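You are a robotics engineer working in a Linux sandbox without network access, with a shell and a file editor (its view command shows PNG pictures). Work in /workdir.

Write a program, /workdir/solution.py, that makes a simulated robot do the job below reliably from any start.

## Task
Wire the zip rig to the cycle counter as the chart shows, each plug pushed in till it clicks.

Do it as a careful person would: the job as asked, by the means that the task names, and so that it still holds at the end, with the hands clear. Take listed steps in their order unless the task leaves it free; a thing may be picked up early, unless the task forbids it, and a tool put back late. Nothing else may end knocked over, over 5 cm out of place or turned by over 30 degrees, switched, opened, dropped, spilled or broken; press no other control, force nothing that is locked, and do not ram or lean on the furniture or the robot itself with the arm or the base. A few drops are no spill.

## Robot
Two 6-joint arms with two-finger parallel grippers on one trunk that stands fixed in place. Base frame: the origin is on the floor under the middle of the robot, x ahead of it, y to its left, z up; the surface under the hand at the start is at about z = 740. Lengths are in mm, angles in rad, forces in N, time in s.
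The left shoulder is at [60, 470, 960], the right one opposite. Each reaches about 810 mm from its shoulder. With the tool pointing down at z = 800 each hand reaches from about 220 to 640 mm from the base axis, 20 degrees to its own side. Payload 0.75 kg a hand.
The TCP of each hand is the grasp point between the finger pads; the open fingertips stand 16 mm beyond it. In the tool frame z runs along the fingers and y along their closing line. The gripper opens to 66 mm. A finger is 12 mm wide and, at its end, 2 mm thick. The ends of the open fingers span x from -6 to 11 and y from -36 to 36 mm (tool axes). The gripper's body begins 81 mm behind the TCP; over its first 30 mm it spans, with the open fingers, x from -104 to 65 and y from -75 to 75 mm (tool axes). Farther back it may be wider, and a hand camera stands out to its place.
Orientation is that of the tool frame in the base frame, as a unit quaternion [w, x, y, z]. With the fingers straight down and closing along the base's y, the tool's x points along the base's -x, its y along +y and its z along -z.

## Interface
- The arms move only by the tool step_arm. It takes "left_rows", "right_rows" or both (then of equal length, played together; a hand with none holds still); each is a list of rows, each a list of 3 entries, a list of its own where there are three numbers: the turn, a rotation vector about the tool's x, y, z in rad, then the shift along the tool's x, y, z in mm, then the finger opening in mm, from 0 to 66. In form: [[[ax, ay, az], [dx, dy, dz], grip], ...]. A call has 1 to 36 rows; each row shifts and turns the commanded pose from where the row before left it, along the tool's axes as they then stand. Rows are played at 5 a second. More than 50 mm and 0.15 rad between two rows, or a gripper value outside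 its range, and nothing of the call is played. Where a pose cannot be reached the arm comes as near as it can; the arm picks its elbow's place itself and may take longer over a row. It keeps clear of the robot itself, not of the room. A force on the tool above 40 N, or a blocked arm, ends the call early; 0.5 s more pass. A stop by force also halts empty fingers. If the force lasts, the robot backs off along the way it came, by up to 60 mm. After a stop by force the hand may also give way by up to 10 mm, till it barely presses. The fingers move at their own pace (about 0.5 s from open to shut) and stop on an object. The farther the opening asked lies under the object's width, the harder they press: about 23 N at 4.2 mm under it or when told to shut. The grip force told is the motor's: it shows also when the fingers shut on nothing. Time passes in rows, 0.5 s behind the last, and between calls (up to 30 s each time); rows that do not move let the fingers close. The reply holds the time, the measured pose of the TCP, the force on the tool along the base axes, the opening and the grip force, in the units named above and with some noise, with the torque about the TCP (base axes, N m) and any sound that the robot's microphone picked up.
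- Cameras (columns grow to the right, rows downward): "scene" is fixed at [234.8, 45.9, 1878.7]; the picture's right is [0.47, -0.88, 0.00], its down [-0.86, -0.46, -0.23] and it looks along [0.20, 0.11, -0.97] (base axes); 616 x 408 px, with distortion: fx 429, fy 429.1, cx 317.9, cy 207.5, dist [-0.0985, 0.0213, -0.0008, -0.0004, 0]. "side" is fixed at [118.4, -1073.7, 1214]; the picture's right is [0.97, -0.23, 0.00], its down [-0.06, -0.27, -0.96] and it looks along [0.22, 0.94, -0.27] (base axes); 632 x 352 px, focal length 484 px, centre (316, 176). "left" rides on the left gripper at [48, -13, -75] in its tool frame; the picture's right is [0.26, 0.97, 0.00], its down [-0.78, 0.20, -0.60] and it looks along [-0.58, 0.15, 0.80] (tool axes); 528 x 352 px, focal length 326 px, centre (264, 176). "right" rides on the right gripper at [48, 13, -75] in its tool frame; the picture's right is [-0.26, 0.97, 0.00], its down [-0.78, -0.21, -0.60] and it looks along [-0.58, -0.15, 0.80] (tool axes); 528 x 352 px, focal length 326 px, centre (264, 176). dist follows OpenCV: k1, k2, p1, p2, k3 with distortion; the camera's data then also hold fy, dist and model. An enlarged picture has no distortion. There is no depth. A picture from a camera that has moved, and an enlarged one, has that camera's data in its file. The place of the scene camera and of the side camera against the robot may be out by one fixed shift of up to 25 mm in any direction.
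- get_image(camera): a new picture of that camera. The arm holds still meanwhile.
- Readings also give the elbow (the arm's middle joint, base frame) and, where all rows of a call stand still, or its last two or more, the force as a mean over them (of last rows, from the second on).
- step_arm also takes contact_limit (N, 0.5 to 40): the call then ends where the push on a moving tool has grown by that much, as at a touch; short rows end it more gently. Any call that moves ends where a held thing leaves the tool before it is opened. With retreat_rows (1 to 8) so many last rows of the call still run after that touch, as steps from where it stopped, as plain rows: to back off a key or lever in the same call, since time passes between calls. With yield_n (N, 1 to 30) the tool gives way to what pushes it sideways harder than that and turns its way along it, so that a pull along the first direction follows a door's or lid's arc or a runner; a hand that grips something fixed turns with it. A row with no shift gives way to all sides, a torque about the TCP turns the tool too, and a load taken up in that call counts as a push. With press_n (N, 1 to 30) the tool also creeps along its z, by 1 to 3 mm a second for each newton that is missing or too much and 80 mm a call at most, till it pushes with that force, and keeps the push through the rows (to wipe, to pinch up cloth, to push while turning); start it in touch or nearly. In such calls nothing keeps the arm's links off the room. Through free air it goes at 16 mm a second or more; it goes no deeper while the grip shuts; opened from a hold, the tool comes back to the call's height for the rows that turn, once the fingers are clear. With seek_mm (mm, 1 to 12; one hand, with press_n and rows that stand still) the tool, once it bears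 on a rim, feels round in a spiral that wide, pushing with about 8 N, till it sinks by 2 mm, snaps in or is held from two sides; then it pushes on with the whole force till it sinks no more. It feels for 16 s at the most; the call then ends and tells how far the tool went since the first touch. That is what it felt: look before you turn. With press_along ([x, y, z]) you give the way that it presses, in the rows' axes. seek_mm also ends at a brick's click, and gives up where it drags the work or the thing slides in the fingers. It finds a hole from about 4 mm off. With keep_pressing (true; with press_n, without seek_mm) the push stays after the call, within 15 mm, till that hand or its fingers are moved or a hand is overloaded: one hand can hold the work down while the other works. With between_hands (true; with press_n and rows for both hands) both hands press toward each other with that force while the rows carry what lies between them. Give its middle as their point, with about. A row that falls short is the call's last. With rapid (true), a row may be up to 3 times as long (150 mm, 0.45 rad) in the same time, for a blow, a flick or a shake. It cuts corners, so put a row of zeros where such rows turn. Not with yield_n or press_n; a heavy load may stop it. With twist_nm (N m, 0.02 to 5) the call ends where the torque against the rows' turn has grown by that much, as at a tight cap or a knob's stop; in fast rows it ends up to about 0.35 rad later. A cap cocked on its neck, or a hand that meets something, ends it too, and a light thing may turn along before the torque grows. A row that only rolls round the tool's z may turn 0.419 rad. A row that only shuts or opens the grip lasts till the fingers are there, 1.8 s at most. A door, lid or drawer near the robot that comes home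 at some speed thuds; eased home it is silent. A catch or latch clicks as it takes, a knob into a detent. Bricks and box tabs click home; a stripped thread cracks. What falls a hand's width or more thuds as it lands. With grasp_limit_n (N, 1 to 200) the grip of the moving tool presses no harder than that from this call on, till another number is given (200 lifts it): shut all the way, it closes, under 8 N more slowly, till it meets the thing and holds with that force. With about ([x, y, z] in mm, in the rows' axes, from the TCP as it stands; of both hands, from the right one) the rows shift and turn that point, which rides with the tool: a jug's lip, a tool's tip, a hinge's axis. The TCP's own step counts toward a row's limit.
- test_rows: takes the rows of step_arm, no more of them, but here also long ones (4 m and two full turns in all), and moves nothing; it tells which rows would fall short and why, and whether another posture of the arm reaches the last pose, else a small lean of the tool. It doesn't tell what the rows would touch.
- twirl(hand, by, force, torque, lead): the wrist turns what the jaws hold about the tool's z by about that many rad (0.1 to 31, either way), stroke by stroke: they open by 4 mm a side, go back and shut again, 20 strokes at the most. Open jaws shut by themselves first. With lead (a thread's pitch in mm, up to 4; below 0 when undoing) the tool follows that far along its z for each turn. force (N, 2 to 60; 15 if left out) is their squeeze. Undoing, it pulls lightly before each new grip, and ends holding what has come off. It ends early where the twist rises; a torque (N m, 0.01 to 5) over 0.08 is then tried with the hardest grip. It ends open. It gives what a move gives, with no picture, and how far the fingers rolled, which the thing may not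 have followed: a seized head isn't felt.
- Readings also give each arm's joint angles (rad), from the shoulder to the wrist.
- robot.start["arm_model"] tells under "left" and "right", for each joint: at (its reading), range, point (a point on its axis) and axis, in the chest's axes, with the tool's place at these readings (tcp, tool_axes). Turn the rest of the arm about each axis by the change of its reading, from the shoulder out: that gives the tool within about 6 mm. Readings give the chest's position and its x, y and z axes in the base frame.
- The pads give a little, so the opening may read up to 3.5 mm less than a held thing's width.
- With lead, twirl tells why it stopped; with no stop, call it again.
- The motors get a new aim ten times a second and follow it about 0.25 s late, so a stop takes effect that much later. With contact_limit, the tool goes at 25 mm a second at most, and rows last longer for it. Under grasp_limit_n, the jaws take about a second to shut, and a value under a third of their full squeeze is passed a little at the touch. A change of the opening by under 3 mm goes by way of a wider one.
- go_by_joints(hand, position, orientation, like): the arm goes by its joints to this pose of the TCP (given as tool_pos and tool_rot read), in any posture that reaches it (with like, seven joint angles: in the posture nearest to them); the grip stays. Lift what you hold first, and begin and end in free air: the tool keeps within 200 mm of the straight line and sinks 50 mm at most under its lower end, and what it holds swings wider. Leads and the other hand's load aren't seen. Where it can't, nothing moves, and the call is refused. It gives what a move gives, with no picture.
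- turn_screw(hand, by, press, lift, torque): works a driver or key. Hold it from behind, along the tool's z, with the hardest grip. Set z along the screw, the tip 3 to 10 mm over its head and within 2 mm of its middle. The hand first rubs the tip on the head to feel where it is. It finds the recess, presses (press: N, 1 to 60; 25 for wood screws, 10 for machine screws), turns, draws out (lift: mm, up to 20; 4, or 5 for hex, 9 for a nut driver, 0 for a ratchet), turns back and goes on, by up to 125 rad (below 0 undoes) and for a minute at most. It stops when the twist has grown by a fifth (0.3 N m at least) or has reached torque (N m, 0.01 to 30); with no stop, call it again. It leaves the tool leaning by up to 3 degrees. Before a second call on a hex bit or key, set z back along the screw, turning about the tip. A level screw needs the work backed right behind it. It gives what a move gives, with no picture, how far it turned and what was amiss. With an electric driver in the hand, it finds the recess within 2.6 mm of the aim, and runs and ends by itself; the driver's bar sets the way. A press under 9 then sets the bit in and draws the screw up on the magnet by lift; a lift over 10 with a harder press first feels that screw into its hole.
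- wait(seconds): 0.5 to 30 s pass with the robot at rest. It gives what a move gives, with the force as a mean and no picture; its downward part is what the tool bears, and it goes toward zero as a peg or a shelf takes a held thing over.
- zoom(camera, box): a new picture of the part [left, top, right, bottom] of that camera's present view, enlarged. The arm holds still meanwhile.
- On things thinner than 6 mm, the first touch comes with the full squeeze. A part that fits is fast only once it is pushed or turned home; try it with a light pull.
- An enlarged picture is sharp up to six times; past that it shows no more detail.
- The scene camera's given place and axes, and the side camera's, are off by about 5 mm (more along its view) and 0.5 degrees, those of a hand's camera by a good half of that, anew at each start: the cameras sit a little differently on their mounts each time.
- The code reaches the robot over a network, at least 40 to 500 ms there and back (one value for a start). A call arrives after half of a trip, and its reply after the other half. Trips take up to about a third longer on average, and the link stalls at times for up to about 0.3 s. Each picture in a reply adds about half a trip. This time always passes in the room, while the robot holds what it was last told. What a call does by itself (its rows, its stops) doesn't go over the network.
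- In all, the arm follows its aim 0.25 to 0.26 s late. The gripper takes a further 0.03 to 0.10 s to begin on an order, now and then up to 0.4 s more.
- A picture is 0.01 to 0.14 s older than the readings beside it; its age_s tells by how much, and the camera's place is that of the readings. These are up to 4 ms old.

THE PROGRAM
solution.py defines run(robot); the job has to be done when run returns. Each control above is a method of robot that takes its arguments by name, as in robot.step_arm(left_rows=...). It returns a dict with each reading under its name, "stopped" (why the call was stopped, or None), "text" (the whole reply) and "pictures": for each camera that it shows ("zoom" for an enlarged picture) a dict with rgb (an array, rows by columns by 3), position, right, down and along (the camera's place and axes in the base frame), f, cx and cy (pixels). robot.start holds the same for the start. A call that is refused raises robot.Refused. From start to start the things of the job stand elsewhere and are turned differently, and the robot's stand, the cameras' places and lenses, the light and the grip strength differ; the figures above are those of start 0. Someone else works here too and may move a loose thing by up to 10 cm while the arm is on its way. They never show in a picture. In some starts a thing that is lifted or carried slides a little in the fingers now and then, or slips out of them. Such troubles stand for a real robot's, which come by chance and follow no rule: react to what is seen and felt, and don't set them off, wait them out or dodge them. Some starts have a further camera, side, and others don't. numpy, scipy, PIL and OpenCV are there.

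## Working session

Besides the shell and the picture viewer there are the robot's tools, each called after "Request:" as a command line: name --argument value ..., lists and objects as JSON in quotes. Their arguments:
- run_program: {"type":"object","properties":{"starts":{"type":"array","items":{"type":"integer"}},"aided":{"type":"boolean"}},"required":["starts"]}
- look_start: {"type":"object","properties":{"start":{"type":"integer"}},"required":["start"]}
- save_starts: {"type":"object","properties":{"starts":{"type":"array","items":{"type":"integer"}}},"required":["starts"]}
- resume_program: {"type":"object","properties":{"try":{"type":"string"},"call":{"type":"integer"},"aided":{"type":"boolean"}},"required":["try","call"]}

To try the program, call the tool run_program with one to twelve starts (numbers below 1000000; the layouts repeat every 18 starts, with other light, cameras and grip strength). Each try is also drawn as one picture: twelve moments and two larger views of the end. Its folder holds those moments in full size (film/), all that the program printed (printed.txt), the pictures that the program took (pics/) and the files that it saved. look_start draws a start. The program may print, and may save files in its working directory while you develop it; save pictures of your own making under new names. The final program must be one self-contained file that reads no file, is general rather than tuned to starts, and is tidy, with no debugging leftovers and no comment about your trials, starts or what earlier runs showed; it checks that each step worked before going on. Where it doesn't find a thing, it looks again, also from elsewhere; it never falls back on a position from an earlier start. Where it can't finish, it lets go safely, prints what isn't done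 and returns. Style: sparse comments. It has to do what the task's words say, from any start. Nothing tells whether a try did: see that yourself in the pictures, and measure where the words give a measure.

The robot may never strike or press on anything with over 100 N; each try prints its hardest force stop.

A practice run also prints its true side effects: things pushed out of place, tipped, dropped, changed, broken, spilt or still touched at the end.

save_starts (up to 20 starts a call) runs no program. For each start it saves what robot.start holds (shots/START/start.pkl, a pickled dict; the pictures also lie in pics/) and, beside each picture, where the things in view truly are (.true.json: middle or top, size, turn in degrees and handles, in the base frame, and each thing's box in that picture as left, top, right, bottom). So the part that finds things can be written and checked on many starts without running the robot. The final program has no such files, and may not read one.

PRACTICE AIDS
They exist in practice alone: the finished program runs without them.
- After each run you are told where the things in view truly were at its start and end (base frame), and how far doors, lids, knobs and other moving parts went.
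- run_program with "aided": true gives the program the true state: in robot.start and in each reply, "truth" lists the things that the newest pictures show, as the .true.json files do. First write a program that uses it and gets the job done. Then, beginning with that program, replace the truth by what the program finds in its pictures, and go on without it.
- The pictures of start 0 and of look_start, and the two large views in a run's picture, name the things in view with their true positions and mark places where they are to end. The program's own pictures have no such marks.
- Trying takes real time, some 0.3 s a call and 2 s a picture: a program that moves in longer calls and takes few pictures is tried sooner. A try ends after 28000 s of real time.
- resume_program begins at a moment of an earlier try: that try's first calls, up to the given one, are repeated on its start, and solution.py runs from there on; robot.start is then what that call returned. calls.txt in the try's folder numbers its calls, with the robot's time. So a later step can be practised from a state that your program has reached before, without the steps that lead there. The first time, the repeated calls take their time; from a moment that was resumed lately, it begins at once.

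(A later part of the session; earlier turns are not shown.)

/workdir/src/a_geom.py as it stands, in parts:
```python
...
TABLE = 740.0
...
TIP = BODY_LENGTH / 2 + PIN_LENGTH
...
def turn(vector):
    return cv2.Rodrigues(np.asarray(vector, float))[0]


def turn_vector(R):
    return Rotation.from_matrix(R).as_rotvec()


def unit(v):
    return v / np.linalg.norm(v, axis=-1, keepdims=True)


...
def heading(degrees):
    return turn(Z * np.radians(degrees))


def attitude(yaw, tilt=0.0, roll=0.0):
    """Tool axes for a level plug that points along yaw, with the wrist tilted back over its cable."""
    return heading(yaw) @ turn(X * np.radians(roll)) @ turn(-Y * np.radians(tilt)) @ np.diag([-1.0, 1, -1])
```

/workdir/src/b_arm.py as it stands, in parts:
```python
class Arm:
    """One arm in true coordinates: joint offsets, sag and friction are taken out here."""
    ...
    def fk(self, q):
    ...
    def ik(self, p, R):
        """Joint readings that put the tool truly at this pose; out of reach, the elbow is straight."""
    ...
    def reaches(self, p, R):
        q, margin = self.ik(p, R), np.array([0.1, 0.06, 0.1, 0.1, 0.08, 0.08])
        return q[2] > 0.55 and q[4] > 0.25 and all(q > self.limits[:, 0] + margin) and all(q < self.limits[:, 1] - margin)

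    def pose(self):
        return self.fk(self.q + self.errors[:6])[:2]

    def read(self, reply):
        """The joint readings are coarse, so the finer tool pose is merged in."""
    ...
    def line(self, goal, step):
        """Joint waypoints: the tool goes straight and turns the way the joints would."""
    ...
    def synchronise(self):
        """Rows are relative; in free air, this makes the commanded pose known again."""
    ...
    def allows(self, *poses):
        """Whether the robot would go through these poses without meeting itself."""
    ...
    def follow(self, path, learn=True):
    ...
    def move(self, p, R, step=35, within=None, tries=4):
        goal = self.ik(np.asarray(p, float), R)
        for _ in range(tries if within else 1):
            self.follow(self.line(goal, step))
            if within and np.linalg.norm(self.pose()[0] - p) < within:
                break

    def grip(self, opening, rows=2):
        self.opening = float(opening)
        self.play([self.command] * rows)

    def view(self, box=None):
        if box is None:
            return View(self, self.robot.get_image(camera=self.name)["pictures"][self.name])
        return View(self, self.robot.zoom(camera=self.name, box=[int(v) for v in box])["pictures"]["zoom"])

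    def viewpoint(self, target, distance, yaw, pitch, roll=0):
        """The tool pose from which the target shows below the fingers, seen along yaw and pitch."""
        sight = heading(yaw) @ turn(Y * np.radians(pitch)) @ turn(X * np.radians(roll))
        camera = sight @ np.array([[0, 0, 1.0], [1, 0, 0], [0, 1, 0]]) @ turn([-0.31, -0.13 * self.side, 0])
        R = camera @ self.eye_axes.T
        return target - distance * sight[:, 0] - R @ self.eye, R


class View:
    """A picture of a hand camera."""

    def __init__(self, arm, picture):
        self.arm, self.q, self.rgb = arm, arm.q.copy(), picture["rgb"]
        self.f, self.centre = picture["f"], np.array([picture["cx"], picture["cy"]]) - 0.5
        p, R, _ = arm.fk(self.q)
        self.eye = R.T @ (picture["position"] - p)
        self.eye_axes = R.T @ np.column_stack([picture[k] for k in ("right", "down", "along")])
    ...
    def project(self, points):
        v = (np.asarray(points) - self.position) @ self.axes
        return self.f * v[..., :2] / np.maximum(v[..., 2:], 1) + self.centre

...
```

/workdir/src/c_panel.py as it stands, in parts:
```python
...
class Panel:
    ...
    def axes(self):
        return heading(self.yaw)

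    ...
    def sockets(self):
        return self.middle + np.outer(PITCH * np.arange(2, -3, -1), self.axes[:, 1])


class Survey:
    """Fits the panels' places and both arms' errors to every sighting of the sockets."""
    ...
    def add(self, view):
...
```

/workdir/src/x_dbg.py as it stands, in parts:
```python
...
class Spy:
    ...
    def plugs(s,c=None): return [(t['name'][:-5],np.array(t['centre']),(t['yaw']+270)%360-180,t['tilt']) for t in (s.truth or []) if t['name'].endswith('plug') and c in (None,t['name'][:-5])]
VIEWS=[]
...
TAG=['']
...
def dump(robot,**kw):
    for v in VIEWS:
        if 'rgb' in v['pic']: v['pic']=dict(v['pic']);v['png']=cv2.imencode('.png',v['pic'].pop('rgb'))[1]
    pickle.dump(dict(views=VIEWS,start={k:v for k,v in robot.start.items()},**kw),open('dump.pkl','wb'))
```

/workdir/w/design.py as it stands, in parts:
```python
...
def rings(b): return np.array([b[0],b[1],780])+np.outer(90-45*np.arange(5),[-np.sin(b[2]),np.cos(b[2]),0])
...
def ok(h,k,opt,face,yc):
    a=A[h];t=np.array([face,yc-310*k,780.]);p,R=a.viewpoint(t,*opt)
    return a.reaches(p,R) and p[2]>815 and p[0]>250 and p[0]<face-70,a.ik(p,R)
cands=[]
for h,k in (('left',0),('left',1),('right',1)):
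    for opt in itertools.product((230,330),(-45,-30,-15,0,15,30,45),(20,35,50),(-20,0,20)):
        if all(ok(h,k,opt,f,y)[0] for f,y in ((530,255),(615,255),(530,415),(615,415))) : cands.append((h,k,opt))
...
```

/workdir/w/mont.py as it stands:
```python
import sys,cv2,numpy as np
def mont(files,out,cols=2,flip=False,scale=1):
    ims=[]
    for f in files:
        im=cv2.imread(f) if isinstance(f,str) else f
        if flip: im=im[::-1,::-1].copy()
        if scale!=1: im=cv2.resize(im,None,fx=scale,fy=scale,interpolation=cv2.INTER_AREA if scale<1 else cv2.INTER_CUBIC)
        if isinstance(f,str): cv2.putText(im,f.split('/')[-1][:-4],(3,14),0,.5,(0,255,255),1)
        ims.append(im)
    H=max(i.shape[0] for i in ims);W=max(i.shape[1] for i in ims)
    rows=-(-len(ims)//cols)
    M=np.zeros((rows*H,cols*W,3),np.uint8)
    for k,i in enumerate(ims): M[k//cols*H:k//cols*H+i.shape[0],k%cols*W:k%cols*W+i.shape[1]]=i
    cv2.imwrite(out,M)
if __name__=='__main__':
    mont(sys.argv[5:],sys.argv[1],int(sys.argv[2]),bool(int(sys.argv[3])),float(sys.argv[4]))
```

Request:
run_program --starts '[1,13]'

```text
start 1: the program ran to its end; ended at 38 s after 129 calls; force stops 0; side effects: none; picture: runs/016_start1/film.png
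truly, at the start (base frame, mm): red lead middle [341.0, 56.0, 743.0]; red plug middle [354.0, 389.0, 747.0], turned -8.0 degrees; red plug middle [325.0, -276.0, 747.0], turned 177.0 degrees; yellow lead middle [212.0, -29.0, 743.0]; yellow plug middle [198.0, 303.0, 747.0], turned 3.0 degrees; yellow plug middle [227.0, -362.0, 747.0], turned -177.0 degrees; green lead middle [446.0, 42.0, 743.0]; green plug middle [492.0, 372.0, 747.0], turned -8.0 degrees; green plug middle [400.0, -288.0, 747.0], turned 172.0 degrees; white lead middle [318.0, 119.0, 744.0]; white plug middle [393.0, 438.0, 747.0], turned -6.0 degrees; white plug middle [268.0, -207.0, 747.0], turned 169.0 degrees; orange lead middle [379.0, -49.0, 743.0]; orange plug middle [409.0, 283.0, 747.0], turned -5.0 degrees; orange plug middle [350.0, -380.0, 747.0], turned 175.0 degrees
truly, at the end (base frame, mm): red lead middle [341.0, 56.0, 743.0]; red plug middle [354.0, 389.0, 747.0], turned -8.0 degrees; red plug middle [325.0, -276.0, 747.0], turned 177.0 degrees; yellow lead middle [212.0, -29.0, 743.0]; yellow plug middle [198.0, 303.0, 747.0], turned 3.0 degrees; yellow plug middle [227.0, -362.0, 747.0], turned -177.0 degrees; green lead middle [446.0, 42.0, 743.0]; green plug middle [492.0, 372.0, 747.0], turned -8.0 degrees; green plug middle [400.0, -288.0, 747.0], turned 172.0 degrees; white lead middle [318.0, 119.0, 744.0]; white plug middle [393.0, 438.0, 747.0], turned -6.0 degrees; white plug middle [268.0, -207.0, 747.0], turned 169.0 degrees; orange lead middle [379.0, -49.0, 743.0]; orange plug middle [409.0, 283.0, 747.0], turned -5.0 degrees; orange plug middle [350.0, -380.0, 747.0], turned 175.0 degrees
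park cmd [ 279.6 -421.  1014.8] is [ 280.5 -419.4 1014.4] [  8.   -0.9  -0.8 -16.2   6.7   7.5]
sync cmd [ 280.  -420.5 1019.1] is [ 279.1 -420.4 1014.7] [ -1.  -15.2  -3.2   0.   -4.5   0.4]
park cmd [ 280.2  420.8 1014.8] is [ 280.2  419.  1013.9] [  7.2  -3.5  -0.4 -17.1   1.7  10.3]
sync cmd [ 280.3  419.9 1018.7] is [ 279.8  419.1 1013.8] [ -3.9 -17.8  -2.7  -0.4  -3.3  -2.9]
a cmd [331.8 471.1 851.8] is [329.7 469.  850.2] [-8.5 -4.8 -1.3  1.3 -5.3  1.3]
left 470 [(0, 0, 22, 252.0, 252), (0, 15, 22, 222.0, 219), (0, 25, 22, 216.0, 211), (0, 35, 22, 213.0, 207), (0, 45, 22, 216.0, 208), (0, 45, 12, 216.0, 208), (25, 30, 22, 216.0, 211), (-25, 30, 22, 216.0, 211)]
a cmd [335.6 296.2 855.3] is [330.9 301.4 850.8] [  4.3  -1.1 -18.3   3.6   3.1   1.5]
left 300 [(0, 0, 22, 252.0, 252), (0, 15, 22, 225.0, 222), (0, 25, 22, 216.0, 211), (0, 35, 22, 216.0, 210), (0, 45, 22, 216.0, 208), (0, 45, 12, 216.0, 208), (25, 30, 22, 216.0, 211), (-25, 30, 22, 216.0, 211)]
a cmd [ 333.9 -193.9  856.8] is [ 329.4 -200.   850.3] [  4.6  -2.8 -22.1  -4.4   5.7  12.4]
right -200 [(0, 0, 22, 252.0, 252), (0, 15, 22, 225.0, 222), (0, 25, 22, 216.0, 211), (0, 35, 22, 216.0, 210), (0, 45, 22, 216.0, 208), (0, 45, 12, 216.0, 208), (25, 30, 22, 216.0, 211), (-25, 30, 22, 216.0, 211)]

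start 13: the program ran to its end; ended at 45 s after 129 calls; force stops 0; side effects: none; picture: runs/016_start13/film.png
truly, at the start (base frame, mm): red lead middle [314.0, -93.0, 743.0]; red plug middle [331.0, 239.0, 747.0], turned -3.0 degrees; red plug middle [297.0, -426.0, 747.0], turned 177.0 degrees; yellow lead middle [210.0, -99.0, 743.0]; yellow plug middle [206.0, 234.0, 747.0], turned 2.0 degrees; yellow plug middle [213.0, -432.0, 747.0], turned -180.0 degrees; green lead middle [361.0, 44.0, 743.0]; green plug middle [362.0, 377.0, 747.0], turned 0.0 degrees; green plug middle [359.0, -289.0, 747.0], turned 180.0 degrees; white lead middle [226.0, -3.0, 743.0]; white plug middle [210.0, 329.0, 747.0], turned 10.0 degrees; orange lead middle [457.0, 87.0, 743.0]; orange plug middle [469.0, 420.0, 747.0], turned -2.0 degrees; orange plug middle [446.0, -246.0, 747.0], turned 178.0 degrees
truly, at the end (base frame, mm): red lead middle [314.0, -93.0, 743.0]; red plug middle [331.0, 239.0, 747.0], turned -3.0 degrees; red plug middle [297.0, -426.0, 747.0], turned 177.0 degrees; yellow lead middle [210.0, -99.0, 743.0]; yellow plug middle [206.0, 234.0, 747.0], turned 2.0 degrees; yellow plug middle [213.0, -432.0, 747.0], turned -180.0 degrees; green lead middle [361.0, 44.0, 743.0]; green plug middle [362.0, 377.0, 747.0], turned 0.0 degrees; green plug middle [359.0, -289.0, 747.0], turned 180.0 degrees; white lead middle [226.0, -3.0, 743.0]; white plug middle [210.0, 329.0, 747.0], turned 10.0 degrees; white plug middle [236.0, -336.0, 747.0], turned -178.0 degrees; orange lead middle [457.0, 87.0, 743.0]; orange plug middle [469.0, 420.0, 747.0], turned -2.0 degrees; orange plug middle [446.0, -246.0, 747.0], turned 178.0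 degrees
park cmd [ 280.2 -420.9 1014.8] is [ 281.2 -421.4 1013.1] [ 15.4  -5.7  -1.5 -14.1   4.6  18.1]
sync cmd [ 281.3 -422.3 1017.8] is [ 281.  -421.1 1014.5] [ -4.6 -11.4  -2.7  -0.8  -0.3  -3.8]
park cmd [ 280.1  420.9 1014.8] is [ 282.   421.1 1012.3] [ 16.9  -9.5  -1.3 -16.4   7.8  18. ]
sync cmd [ 282.1  422.  1017.1] is [ 281.6  421.4 1012.4] [ -3.4 -16.3  -3.3   0.4  -2.3  -1.3]
a cmd [331.9 471.1 851.8] is [329.5 470.2 850.8] [-4.1 -0.5 -4.1  1.8 -3.1  1.1]
left 470 [(0, 0, 22, 252.0, 252), (0, 15, 22, 222.0, 219), (0, 25, 22, 216.0, 211), (0, 35, 22, 216.0, 210), (0, 45, 22, 216.0, 208), (0, 45, 12, 216.0, 208), (25, 30, 22, 216.0, 211), (-25, 30, 22, 216.0, 211)]
a cmd [335.1 295.  854.7] is [329.8 299.8 848. ] [  3.5  -6.3 -20.5   0.5   9.1   4.6]
left 300 [(0, 0, 22, 252.0, 252), (0, 15, 22, 225.0, 222), (0, 25, 22, 216.0, 211), (0, 35, 22, 216.0, 210), (0, 45, 22, 216.0, 208), (0, 45, 12, 216.0, 208), (25, 30, 22, 216.0, 211), (-25, 30, 22, 216.0, 211)]
a cmd [ 333.7 -194.   856.7] is [ 329.6 -200.2  850.7] [  2.7  -3.3 -19.5   2.6   1.9   0.6]
right -200 [(0, 0, 22, 252.0, 252), (0, 15, 22, 225.0, 222), (0, 25, 22, 216.0, 211), (0, 35, 22, 216.0, 210), (0, 45, 22, 216.0, 208), (0, 45, 12, 216.0, 208), (25, 30, 22, 216.0, 211), (-25, 30, 22, 216.0, 211)]
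```

```bash
cd /workdir && cat > src/e11.py <<'EOF'
def run(robot):
    robot=Spy(robot)
    L,R=arms=[Arm(robot,'left'),Arm(robot,'right')]
    for a in arms[::-1]:
        a.move([280,420*a.side,1010],attitude(0),step=45);a.synchronise()
    for a,ys in ((L,(300,)),):
      for y in ys:
        a.move([330,y,850],attitude(90*a.side))
        for w in (24,18,10):
          a.grip(w,4);res=[]
          for yaw,t,lean in ((90,0,0),(90,0,15),(90,0,20),(90,0,25),(90,0,30),(90,0,40),(90,0,55),(90,30,0),(90,30,15),(90,25,30),(90,-25,30),(0,-30,0),(0,-50,0)):
            lo,hi=165,261
            R1=attitude(yaw*a.side,t,lean*a.side)
            z=741-min((R1@[x,yy*(w/2+2),16])[2] for x in (-6,11) for yy in (-1,1))
            for _ in range(5):
                m=(lo+hi)/2;p,Rr,_=a.fk(a.command)
                tx=robot.test_rows(**{a.name+'_rows':[[turn_vector(Rr.T@R1).tolist(),(Rr.T@(np.array([m,y,z])-p)).tolist(),w]]})['text']
                if 'every' in tx: hi=m
                else: lo=m
            res.append((yaw,t,lean,hi,round(float(hi+R1[0,2]*11))))
          print(a.name,y,w,res)
      a.move([280,420*a.side,1010],attitude(0),step=45)
EOF
cat src/a_geom.py src/b_arm.py src/c_panel.py src/x_dbg.py src/e11.py > solution.py
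```

```text
(no output)
```

Request:
run_program --starts '[1]'

```text
start 1: the program ran to its end; ended at 35 s after 204 calls; force stops 0; side effects: none; picture: runs/017_start1/film.png
truly, at the start (base frame, mm): red lead middle [341.0, 56.0, 743.0]; red plug middle [354.0, 389.0, 747.0], turned -8.0 degrees; red plug middle [325.0, -276.0, 747.0], turned 177.0 degrees; yellow lead middle [212.0, -29.0, 743.0]; yellow plug middle [198.0, 303.0, 747.0], turned 3.0 degrees; yellow plug middle [227.0, -362.0, 747.0], turned -177.0 degrees; green lead middle [446.0, 42.0, 743.0]; green plug middle [492.0, 372.0, 747.0], turned -8.0 degrees; green plug middle [400.0, -288.0, 747.0], turned 172.0 degrees; white lead middle [318.0, 119.0, 744.0]; white plug middle [393.0, 438.0, 747.0], turned -6.0 degrees; white plug middle [268.0, -207.0, 747.0], turned 169.0 degrees; orange lead middle [379.0, -49.0, 743.0]; orange plug middle [409.0, 283.0, 747.0], turned -5.0 degrees; orange plug middle [350.0, -380.0, 747.0], turned 175.0 degrees
truly, at the end (base frame, mm): red lead middle [341.0, 56.0, 743.0]; red plug middle [354.0, 389.0, 747.0], turned -8.0 degrees; red plug middle [325.0, -276.0, 747.0], turned 177.0 degrees; yellow lead middle [212.0, -29.0, 743.0]; yellow plug middle [198.0, 303.0, 747.0], turned 3.0 degrees; yellow plug middle [227.0, -362.0, 747.0], turned -177.0 degrees; green lead middle [446.0, 42.0, 743.0]; green plug middle [492.0, 372.0, 747.0], turned -8.0 degrees; green plug middle [400.0, -288.0, 747.0], turned 172.0 degrees; white lead middle [318.0, 119.0, 744.0]; white plug middle [393.0, 438.0, 747.0], turned -6.0 degrees; white plug middle [268.0, -207.0, 747.0], turned 169.0 degrees; orange lead middle [379.0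, -49.0, 743.0]; orange plug middle [409.0, 283.0, 747.0], turned -5.0 degrees; orange plug middle [350.0, -380.0, 747.0], turned 175.0 degrees
left 300 24 [(90, 0, 0, 252.0, 252), (90, 0, 15, 204.0, 201), (90, 0, 20, 198.0, 194), (90, 0, 25, 195.0, 190), (90, 0, 30, 195.0, 190), (90, 0, 40, 195.0, 188), (90, 0, 55, 195.0, 186), (90, 30, 0, 252.0, 252), (90, 30, 15, 231.0, 229), (90, 25, 30, 198.0, 193), (90, -25, 30, 198.0, 193), (0, -30, 0, 186.0, 180), (0, -50, 0, 180.0, 172)]
left 300 18 [(90, 0, 0, 252.0, 252), (90, 0, 15, 201.0, 198), (90, 0, 20, 195.0, 191), (90, 0, 25, 192.0, 187), (90, 0, 30, 192.0, 186), (90, 0, 40, 192.0, 185), (90, 0, 55, 189.0, 180), (90, 30, 0, 252.0, 252), (90, 30, 15, 231.0, 229), (90, 25, 30, 195.0, 190), (90, -25, 30, 195.0, 190), (0, -30, 0, 186.0, 180), (0, -50, 0, 180.0, 172)]
left 300 10 [(90, 0, 0, 252.0, 252), (90, 0, 15, 195.0, 192), (90, 0, 20, 192.0, 188), (90, 0, 25, 189.0, 184), (90, 0, 30, 189.0, 184), (90, 0, 40, 186.0, 179), (90, 0, 55, 183.0, 174), (90, 30, 0, 252.0, 252), (90, 30, 15, 234.0, 232), (90, 25, 30, 192.0, 187), (90, -25, 30, 192.0, 187), (0, -30, 0, 186.0, 180), (0, -50, 0, 180.0, 172)]
```

```bash
cd /workdir && ls runs/014_start0/pics/*.png | head -40 | tr '\n' ' ' && python3 w/mont.py w/m.png 3 1 1 $(ls runs/014_start0/pics/*_left.png | sed -n 2,11p) $(ls runs/014_start10/pics/*_left.png | sed -n '6p;10p')
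```

```text
runs/014_start0/pics/000_left.png runs/014_start0/pics/000_right.png runs/014_start0/pics/000_scene.png runs/014_start0/pics/000_side.png runs/014_start0/pics/005_left.png runs/014_start0/pics/009_left.png runs/014_start0/pics/013_left.png runs/014_start0/pics/017_left.png runs/014_start0/pics/021_left.png runs/014_start0/pics/024_left.png runs/014_start0/pics/028_left.png runs/014_start0/pics/031_left.png runs/014_start0/pics/035_left.png runs/014_start0/pics/039_left.png runs/014_start0/pics/043_left.png runs/014_start0/pics/046_left.png runs/014_start0/pics/050_left.png runs/014_start0/pics/053_left.png runs/014_start0/pics/057_left.png runs/014_start0/pics/060_left.png runs/014_start0/pics/064_left.png runs/014_start0/pics/068_left.png runs/014_start0/pics/073_right.png runs/014_start0/pics/077_right.png runs/014_start0/pics/080_right.png runs/014_start0/pics/084_right.png runs/014_start0/pics/088_right.png runs/014_start0/pics/092_right.png runs/014_start0/pics/095_right.png runs/014_start0/pics/099_right.png 
```

View /workdir/w/m.png

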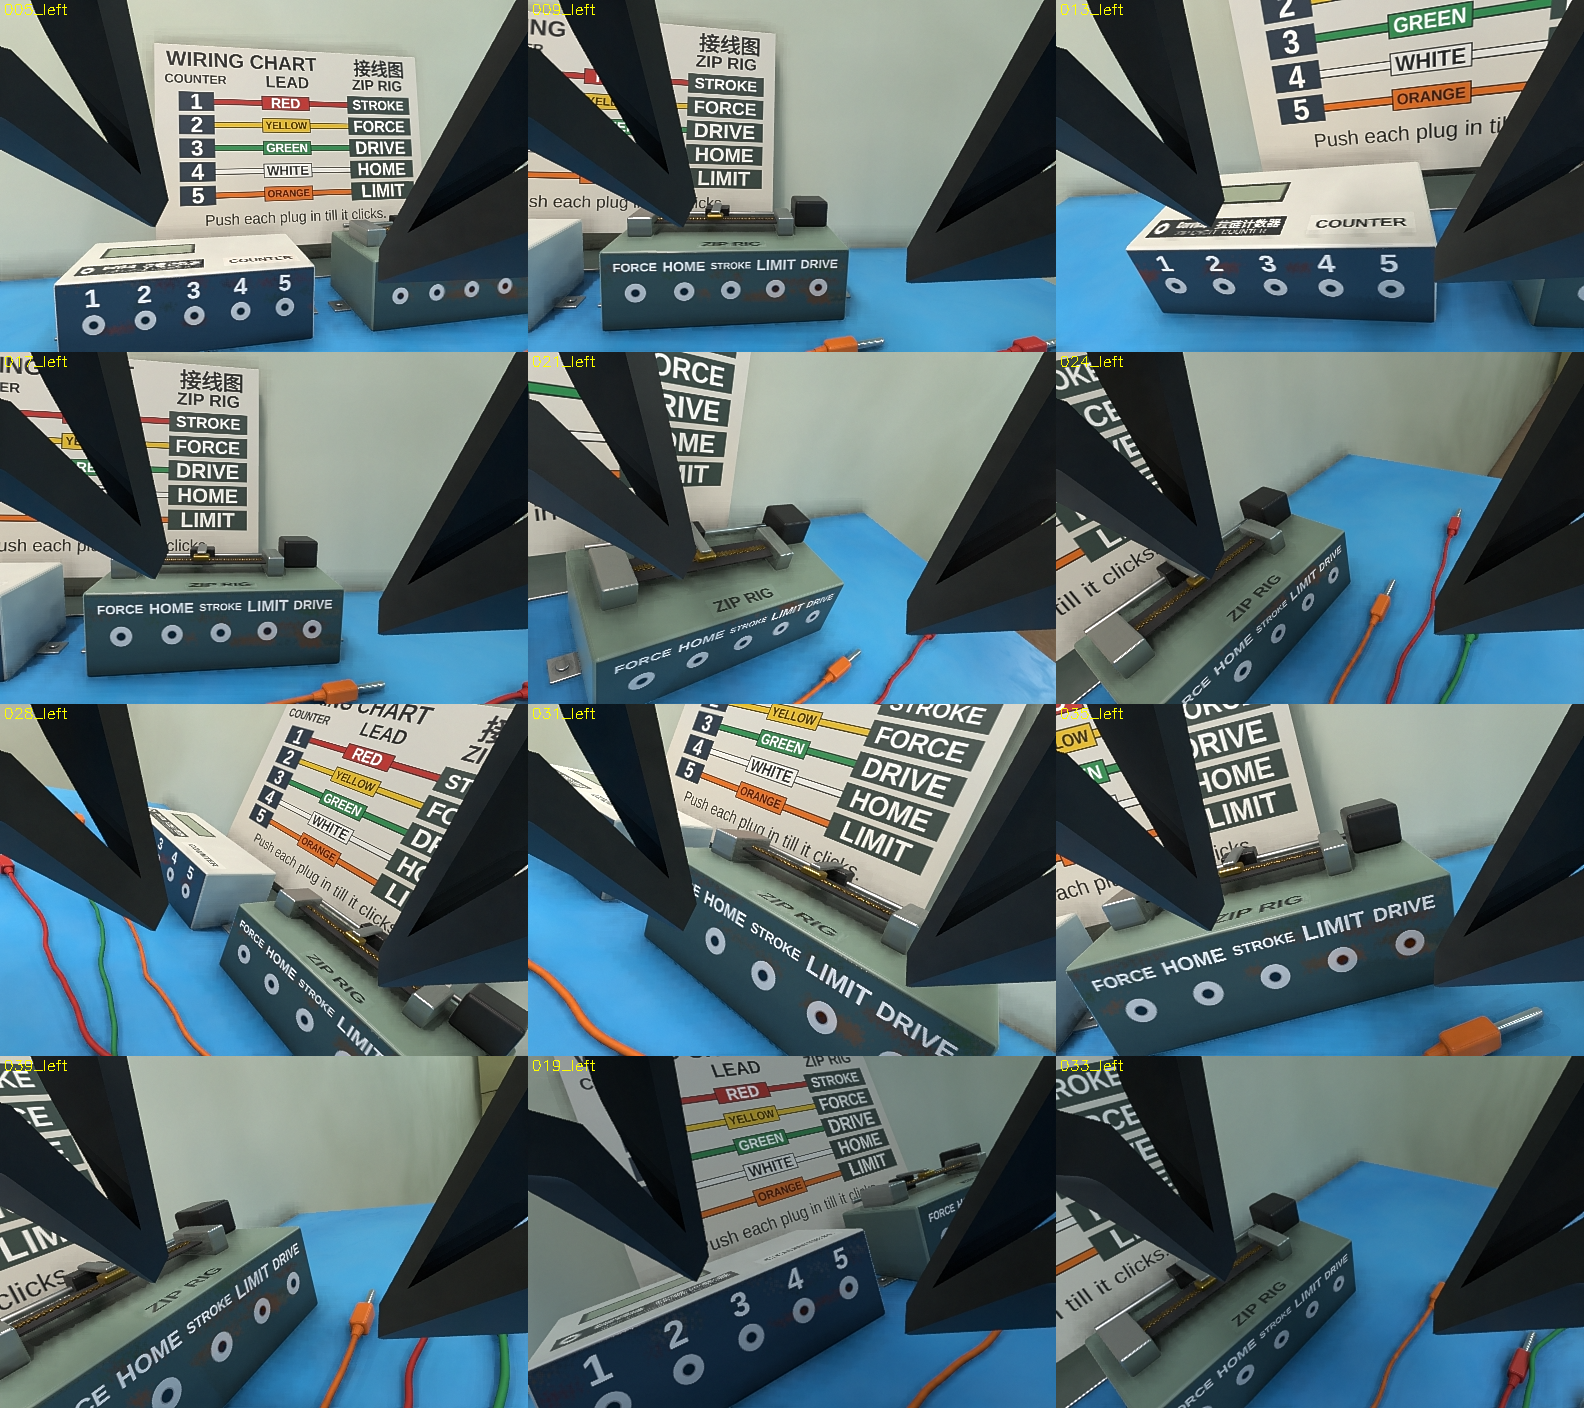

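```bash
cd /workdir && python3 - <<'EOF'
s=open('src/b_arm.py').read()
old=s[s.index("    def viewpoint"):s.index("class View")]
new='''    def viewpoint(self, target, distance, yaw, pitch, roll=0):
        """The tool pose from which a row along y at the target shows level, below the fingers."""
        sight = heading(yaw) @ turn(Y * np.radians(pitch)) @ X
        up = unit(np.cross(sight, Y))
        camera = np.column_stack([np.cross(up, sight), up, sight]) @ turn(Z * np.radians(roll))
        R = camera @ turn([-0.3, -0.11 * self.side, 0]) @ self.eye_axes.T
        return target - distance * sight - R @ self.eye, R


'''
open('src/b_arm.py','w').write(s.replace(old,new))
s=open('w/design.py').read()
s=s.replace("    return a.reaches(p,R) and","""    x=(rings([face,yc-310*k,0])-p-R@a.eye)@R@a.eye_axes;u=326*x[:,:2]/x[:,2:]*[-a.side,-1]+[264,176]
    vis=all(25<c<503 and r<322 and all(cv2.pointPolygonTest(np.float32(P),(float(c),float(r)),True)<-25 for P in ([(0,45),(155,228),(168,200),(120,0),(0,0)],[(380,280),(380,245),(470,40),(528,0),(528,275)])) for c,r in u)
    return vis and a.reaches(p,R) and""").replace("(230,330),(-45,-30,-15,0,15,30,45),(20,35,50),(-20,0,20)","(250,340),(-45,-30,-15,0,15,30,45),(15,25,40,55),(-12,0,12)")
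open('w/design.py','w').write(s)
EOF
python3 w/design.py
```

```text
197 [120, 45, 32]
('left', 1, (340, -15, 40, 12)) 34.731424327043186
('right', 1, (250, 30, 40, 0)) 16.7769613930514
('left', 1, (250, 0, 15, 12)) 12.244374908952617
('right', 1, (340, 30, 40, 12)) 6.976535834168608
('left', 1, (250, -15, 15, 0)) 5.076729744351696
('right', 1, (250, 15, 15, -12)) 3.706436956272342
('right', 1, (250, 45, 15, 12)) 2.9869461741409267
('left', 1, (250, -45, 40, -12)) 2.2391494326730417
('right', 1, (250, 30, 15, -12)) 1.9420270181638188
('left', 1, (250, -45, 15, 0)) 1.6857627813413172
('right', 1, (340, 0, 15, 0)) 1.5425878361493373
('left', 1, (340, -30, 40, -12)) 1.4346529153914194
('right', 1, (340, 30, 15, -12)) 1.3666297207065692
('left', 1, (340, -15, 15, -12)) 1.2975014662419606
('right', 1, (340, 15, 25, 12)) 1.2549473721283044
('left', 1, (250, 0, 15, -12)) 1.2118699950960714
('left', (400, 400, 757), (90, 30, 0)) [0.28 0.39 0.19 0.06 0.3  0.52 0.39 0.47 0.51]
('left', (250, 300, 757), (90, 0, 15)) [0.3  0.29 0.15 0.16 0.09 0.57 0.39 0.47 0.51]
('left', (500, 550, 757), (90, 30, 0)) [0.31 0.45 0.25 0.03 0.3  0.52 0.39 0.47 0.51]
('left', (530, 380, 780), (0, 20, 0)) [0.29 0.49 0.29 0.2  0.1  0.56 0.39 0.47 0.51]
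('left', (530, 80, 780), (0, 30, -15)) [0.4  0.53 0.37 0.3  0.15 0.5  0.39 0.47 0.51]
('right', (400, -200, 757), (-90, 30, 0)) [0.33 0.39 0.28 0.09 0.31 0.53 0.44 0.53 0.64]
('right', (250, -300, 757), (-90, 0, -15)) [0.35 0.28 0.16 0.17 0.11 0.58 0.44 0.53 0.64]
('right', (530, -50, 780), (0, 30, 20)) [0.41 0.49 0.45 0.3  0.2  0.49 0.44 0.53 0.64]
```

```bash
cd /workdir && python3 w/mont.py w/m.png 4 1 0.75 $(ls runs/014_start10/pics/*_left.png | tail -8) $(ls runs/014_start0/pics/*_left.png | tail -8)
```

```text
(no output)
```

View /workdir/w/m.png

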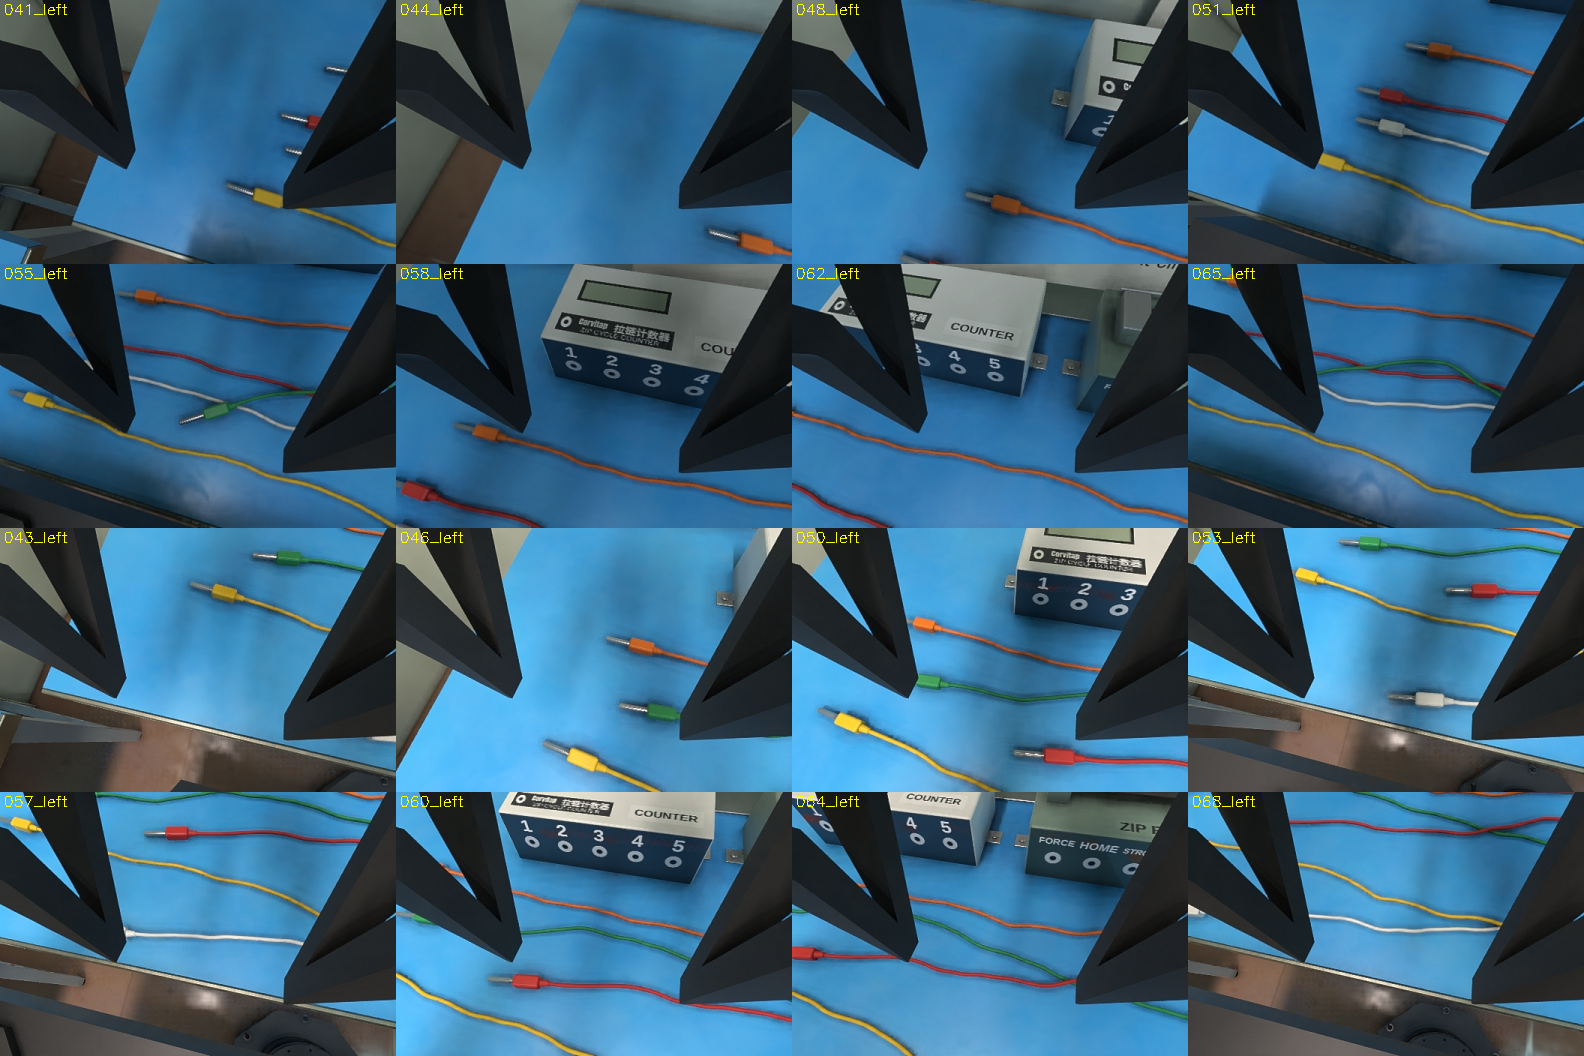

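```bash
cd /workdir && cat > src/e12.py <<'EOF'
def grip_pose(centre,R,gap=1.,w=24):
    low=min((R@[x,y*w/2,16])[2] for x in (-6,8) for y in (-1,1))
    z=TABLE+gap-low
    gz=(centre[2]-z-R[2,0]*1)/R[2,2]
    return centre-R@[1,0,gz],np.array([1,0,gz])
def run(robot):
    robot=Spy(robot)
    L,R=arms=[Arm(robot,'left'),Arm(robot,'right')]
    S=Survey(arms)
    def park(a): a.move([280,420*a.side,1010],attitude(0),step=45);a.synchronise()
    def look(a,t,d,i,pi,ro=0):
        p,Rr=a.viewpoint(np.array(t,float),d,-i*a.side,pi,ro*a.side)
        if not a.reaches(p,Rr) or p[2]<810 or not a.allows((p,Rr)): print('skip',d,i,pi,p);return
        a.move(p,Rr,step=45);e=a.pose()[0]-p
        ok=S.add(a.view());print(a.name,(d,i,pi,ro),p,ok,e,a.trim*1000)
    park(R);park(L);TAG[0]='cal'
    for y in (335,25,260,100,410,-50):
        if not any(abs(p.y-y)<130 for p in S.panels): look(L,(570,y,780),350,0,27,0)
    C,G=sorted(S.panels,key=lambda p:-p.y)
    for o in ((250,-25,35,0),(250,15,25,12)): look(L,C.middle,*o)
    known={}
    for a in arms:
        for o in ((340,0,25,0),(340,15,40,12),(340,30,45,0),(340,30,17,-12),(250,45,17,0),(250,45,40,-12),(250,15,25,-12),(250,0,17,12),(300,-25,35,0)):
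            look(a,G.middle,*o)
        TAG[0]='table'
        for y in ((150,260,370,480,590) if a is L else (10,-100,-210,-320,-430)):
            p=np.array([300,y,985.]);Rr=attitude(-15*a.side,-22)
            if not a.reaches(p,Rr): print('skip',p);continue
            a.move(p,Rr,step=45);a.view()
            for t in robot.plugs(): known[t[0],t[1][1]>100]=t
        park(a);TAG[0]='cal'
    for a in arms: print(np.degrees(a.errors[:6]).round(2).tolist(),a.errors[6:9],np.degrees(a.errors[9:]).round(2).tolist())
    print(S.panels,max(abs(v.project(p.sockets)-px).max() for v,p,px in S.sightings))
    for a in arms:
        n=0
        for c in ('white','yellow','green','orange','red'):
            if (c,a is L) not in known or n>=3: continue
            _,pos,yaw,_=known[c,a is L];cen=pos-10*heading(yaw)@X
            tilt=(30,20,30)[n];G0=attitude(yaw,tilt);p,g=grip_pose(cen,G0)
            if cen[0]<275 or not a.reaches(p,G0): continue
            pan=C if a is L else G
            I=None
            for k in ((3,1,2)[n],) if a is L else (3,4):
              for ro in (0,10,20,30):
                I1=attitude(pan.yaw,tilt,-ro*a.side)
                if I is None and a.reaches(pan.sockets[k]-15*X-I1@g,I1): I=I1;sock=pan.sockets[k]
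            if I is None: continue
            n+=1
            a.opening=66;TAG[0]='above '+c
            a.move(p+[0,0,100],G0);a.move(p+[0,0,45],G0,within=3);a.view()
            t=[t for t in robot.plugs(c) if np.linalg.norm(t[1]-pos)<150]
            if t: _,pos,yaw,_=min(t,key=lambda t:np.linalg.norm(t[1]-pos));cen=pos-10*heading(yaw)@X;G0=attitude(yaw,tilt);p,g=grip_pose(cen,G0)
            a.opening=24;TAG[0]='pre '+c
            a.move(p+[0,0,22],G0,within=1.5);a.view();e0=a.pose()[0]-p;f0=a.force
            a.follow(a.line(a.ik(p,G0),6),learn=False);e1=a.pose()[0]-p;f1=a.force
            a.grip(0,3);print(c,a.name,'pre',e0,f0,'down',e1,f1,'w',a.width,a.pose()[0]-p,'g',g)
            a.move(p+[0,0,60],G0,step=15)
            q=sock-(TIP+25)*pan.axes[:,0]-I@g
            a.move(q+[0,0,30],I,step=25);a.move(q,I,step=10,within=1.5)
            q=q+17*pan.axes[:,0];a.move(q,I,step=4,within=.7)
            TAG[0]='hand '+c
            box=(140,55,395,225) if a is L else (133,55,388,225)
            v=a.view(box);print('   hand',a.pose()[0]-q,[(t[1]-10*heading(t[2])@X-(q+I@g),t[2],t[3]) for t in robot.plugs(c) if t[1][2]>765])
            VIEWS[-1].update(g=g,tilt=tilt,sock=sock,I=I)
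            a.move(q+[-20,0,30],I,step=15);a.move(p+[0,0,50],G0,step=25);a.move(p+[0,0,2],G0,step=10);a.grip(24,3);a.move(p+[0,0,100],G0)
        a.opening=66;park(a)
    dump(robot,errors=[a.errors for a in arms],panels=[(p.x,p.y,p.yaw) for p in S.panels])
EOF
cat src/a_geom.py src/b_arm.py src/c_panel.py src/x_dbg.py src/e12.py > solution.py
```

```text
(no output)
```

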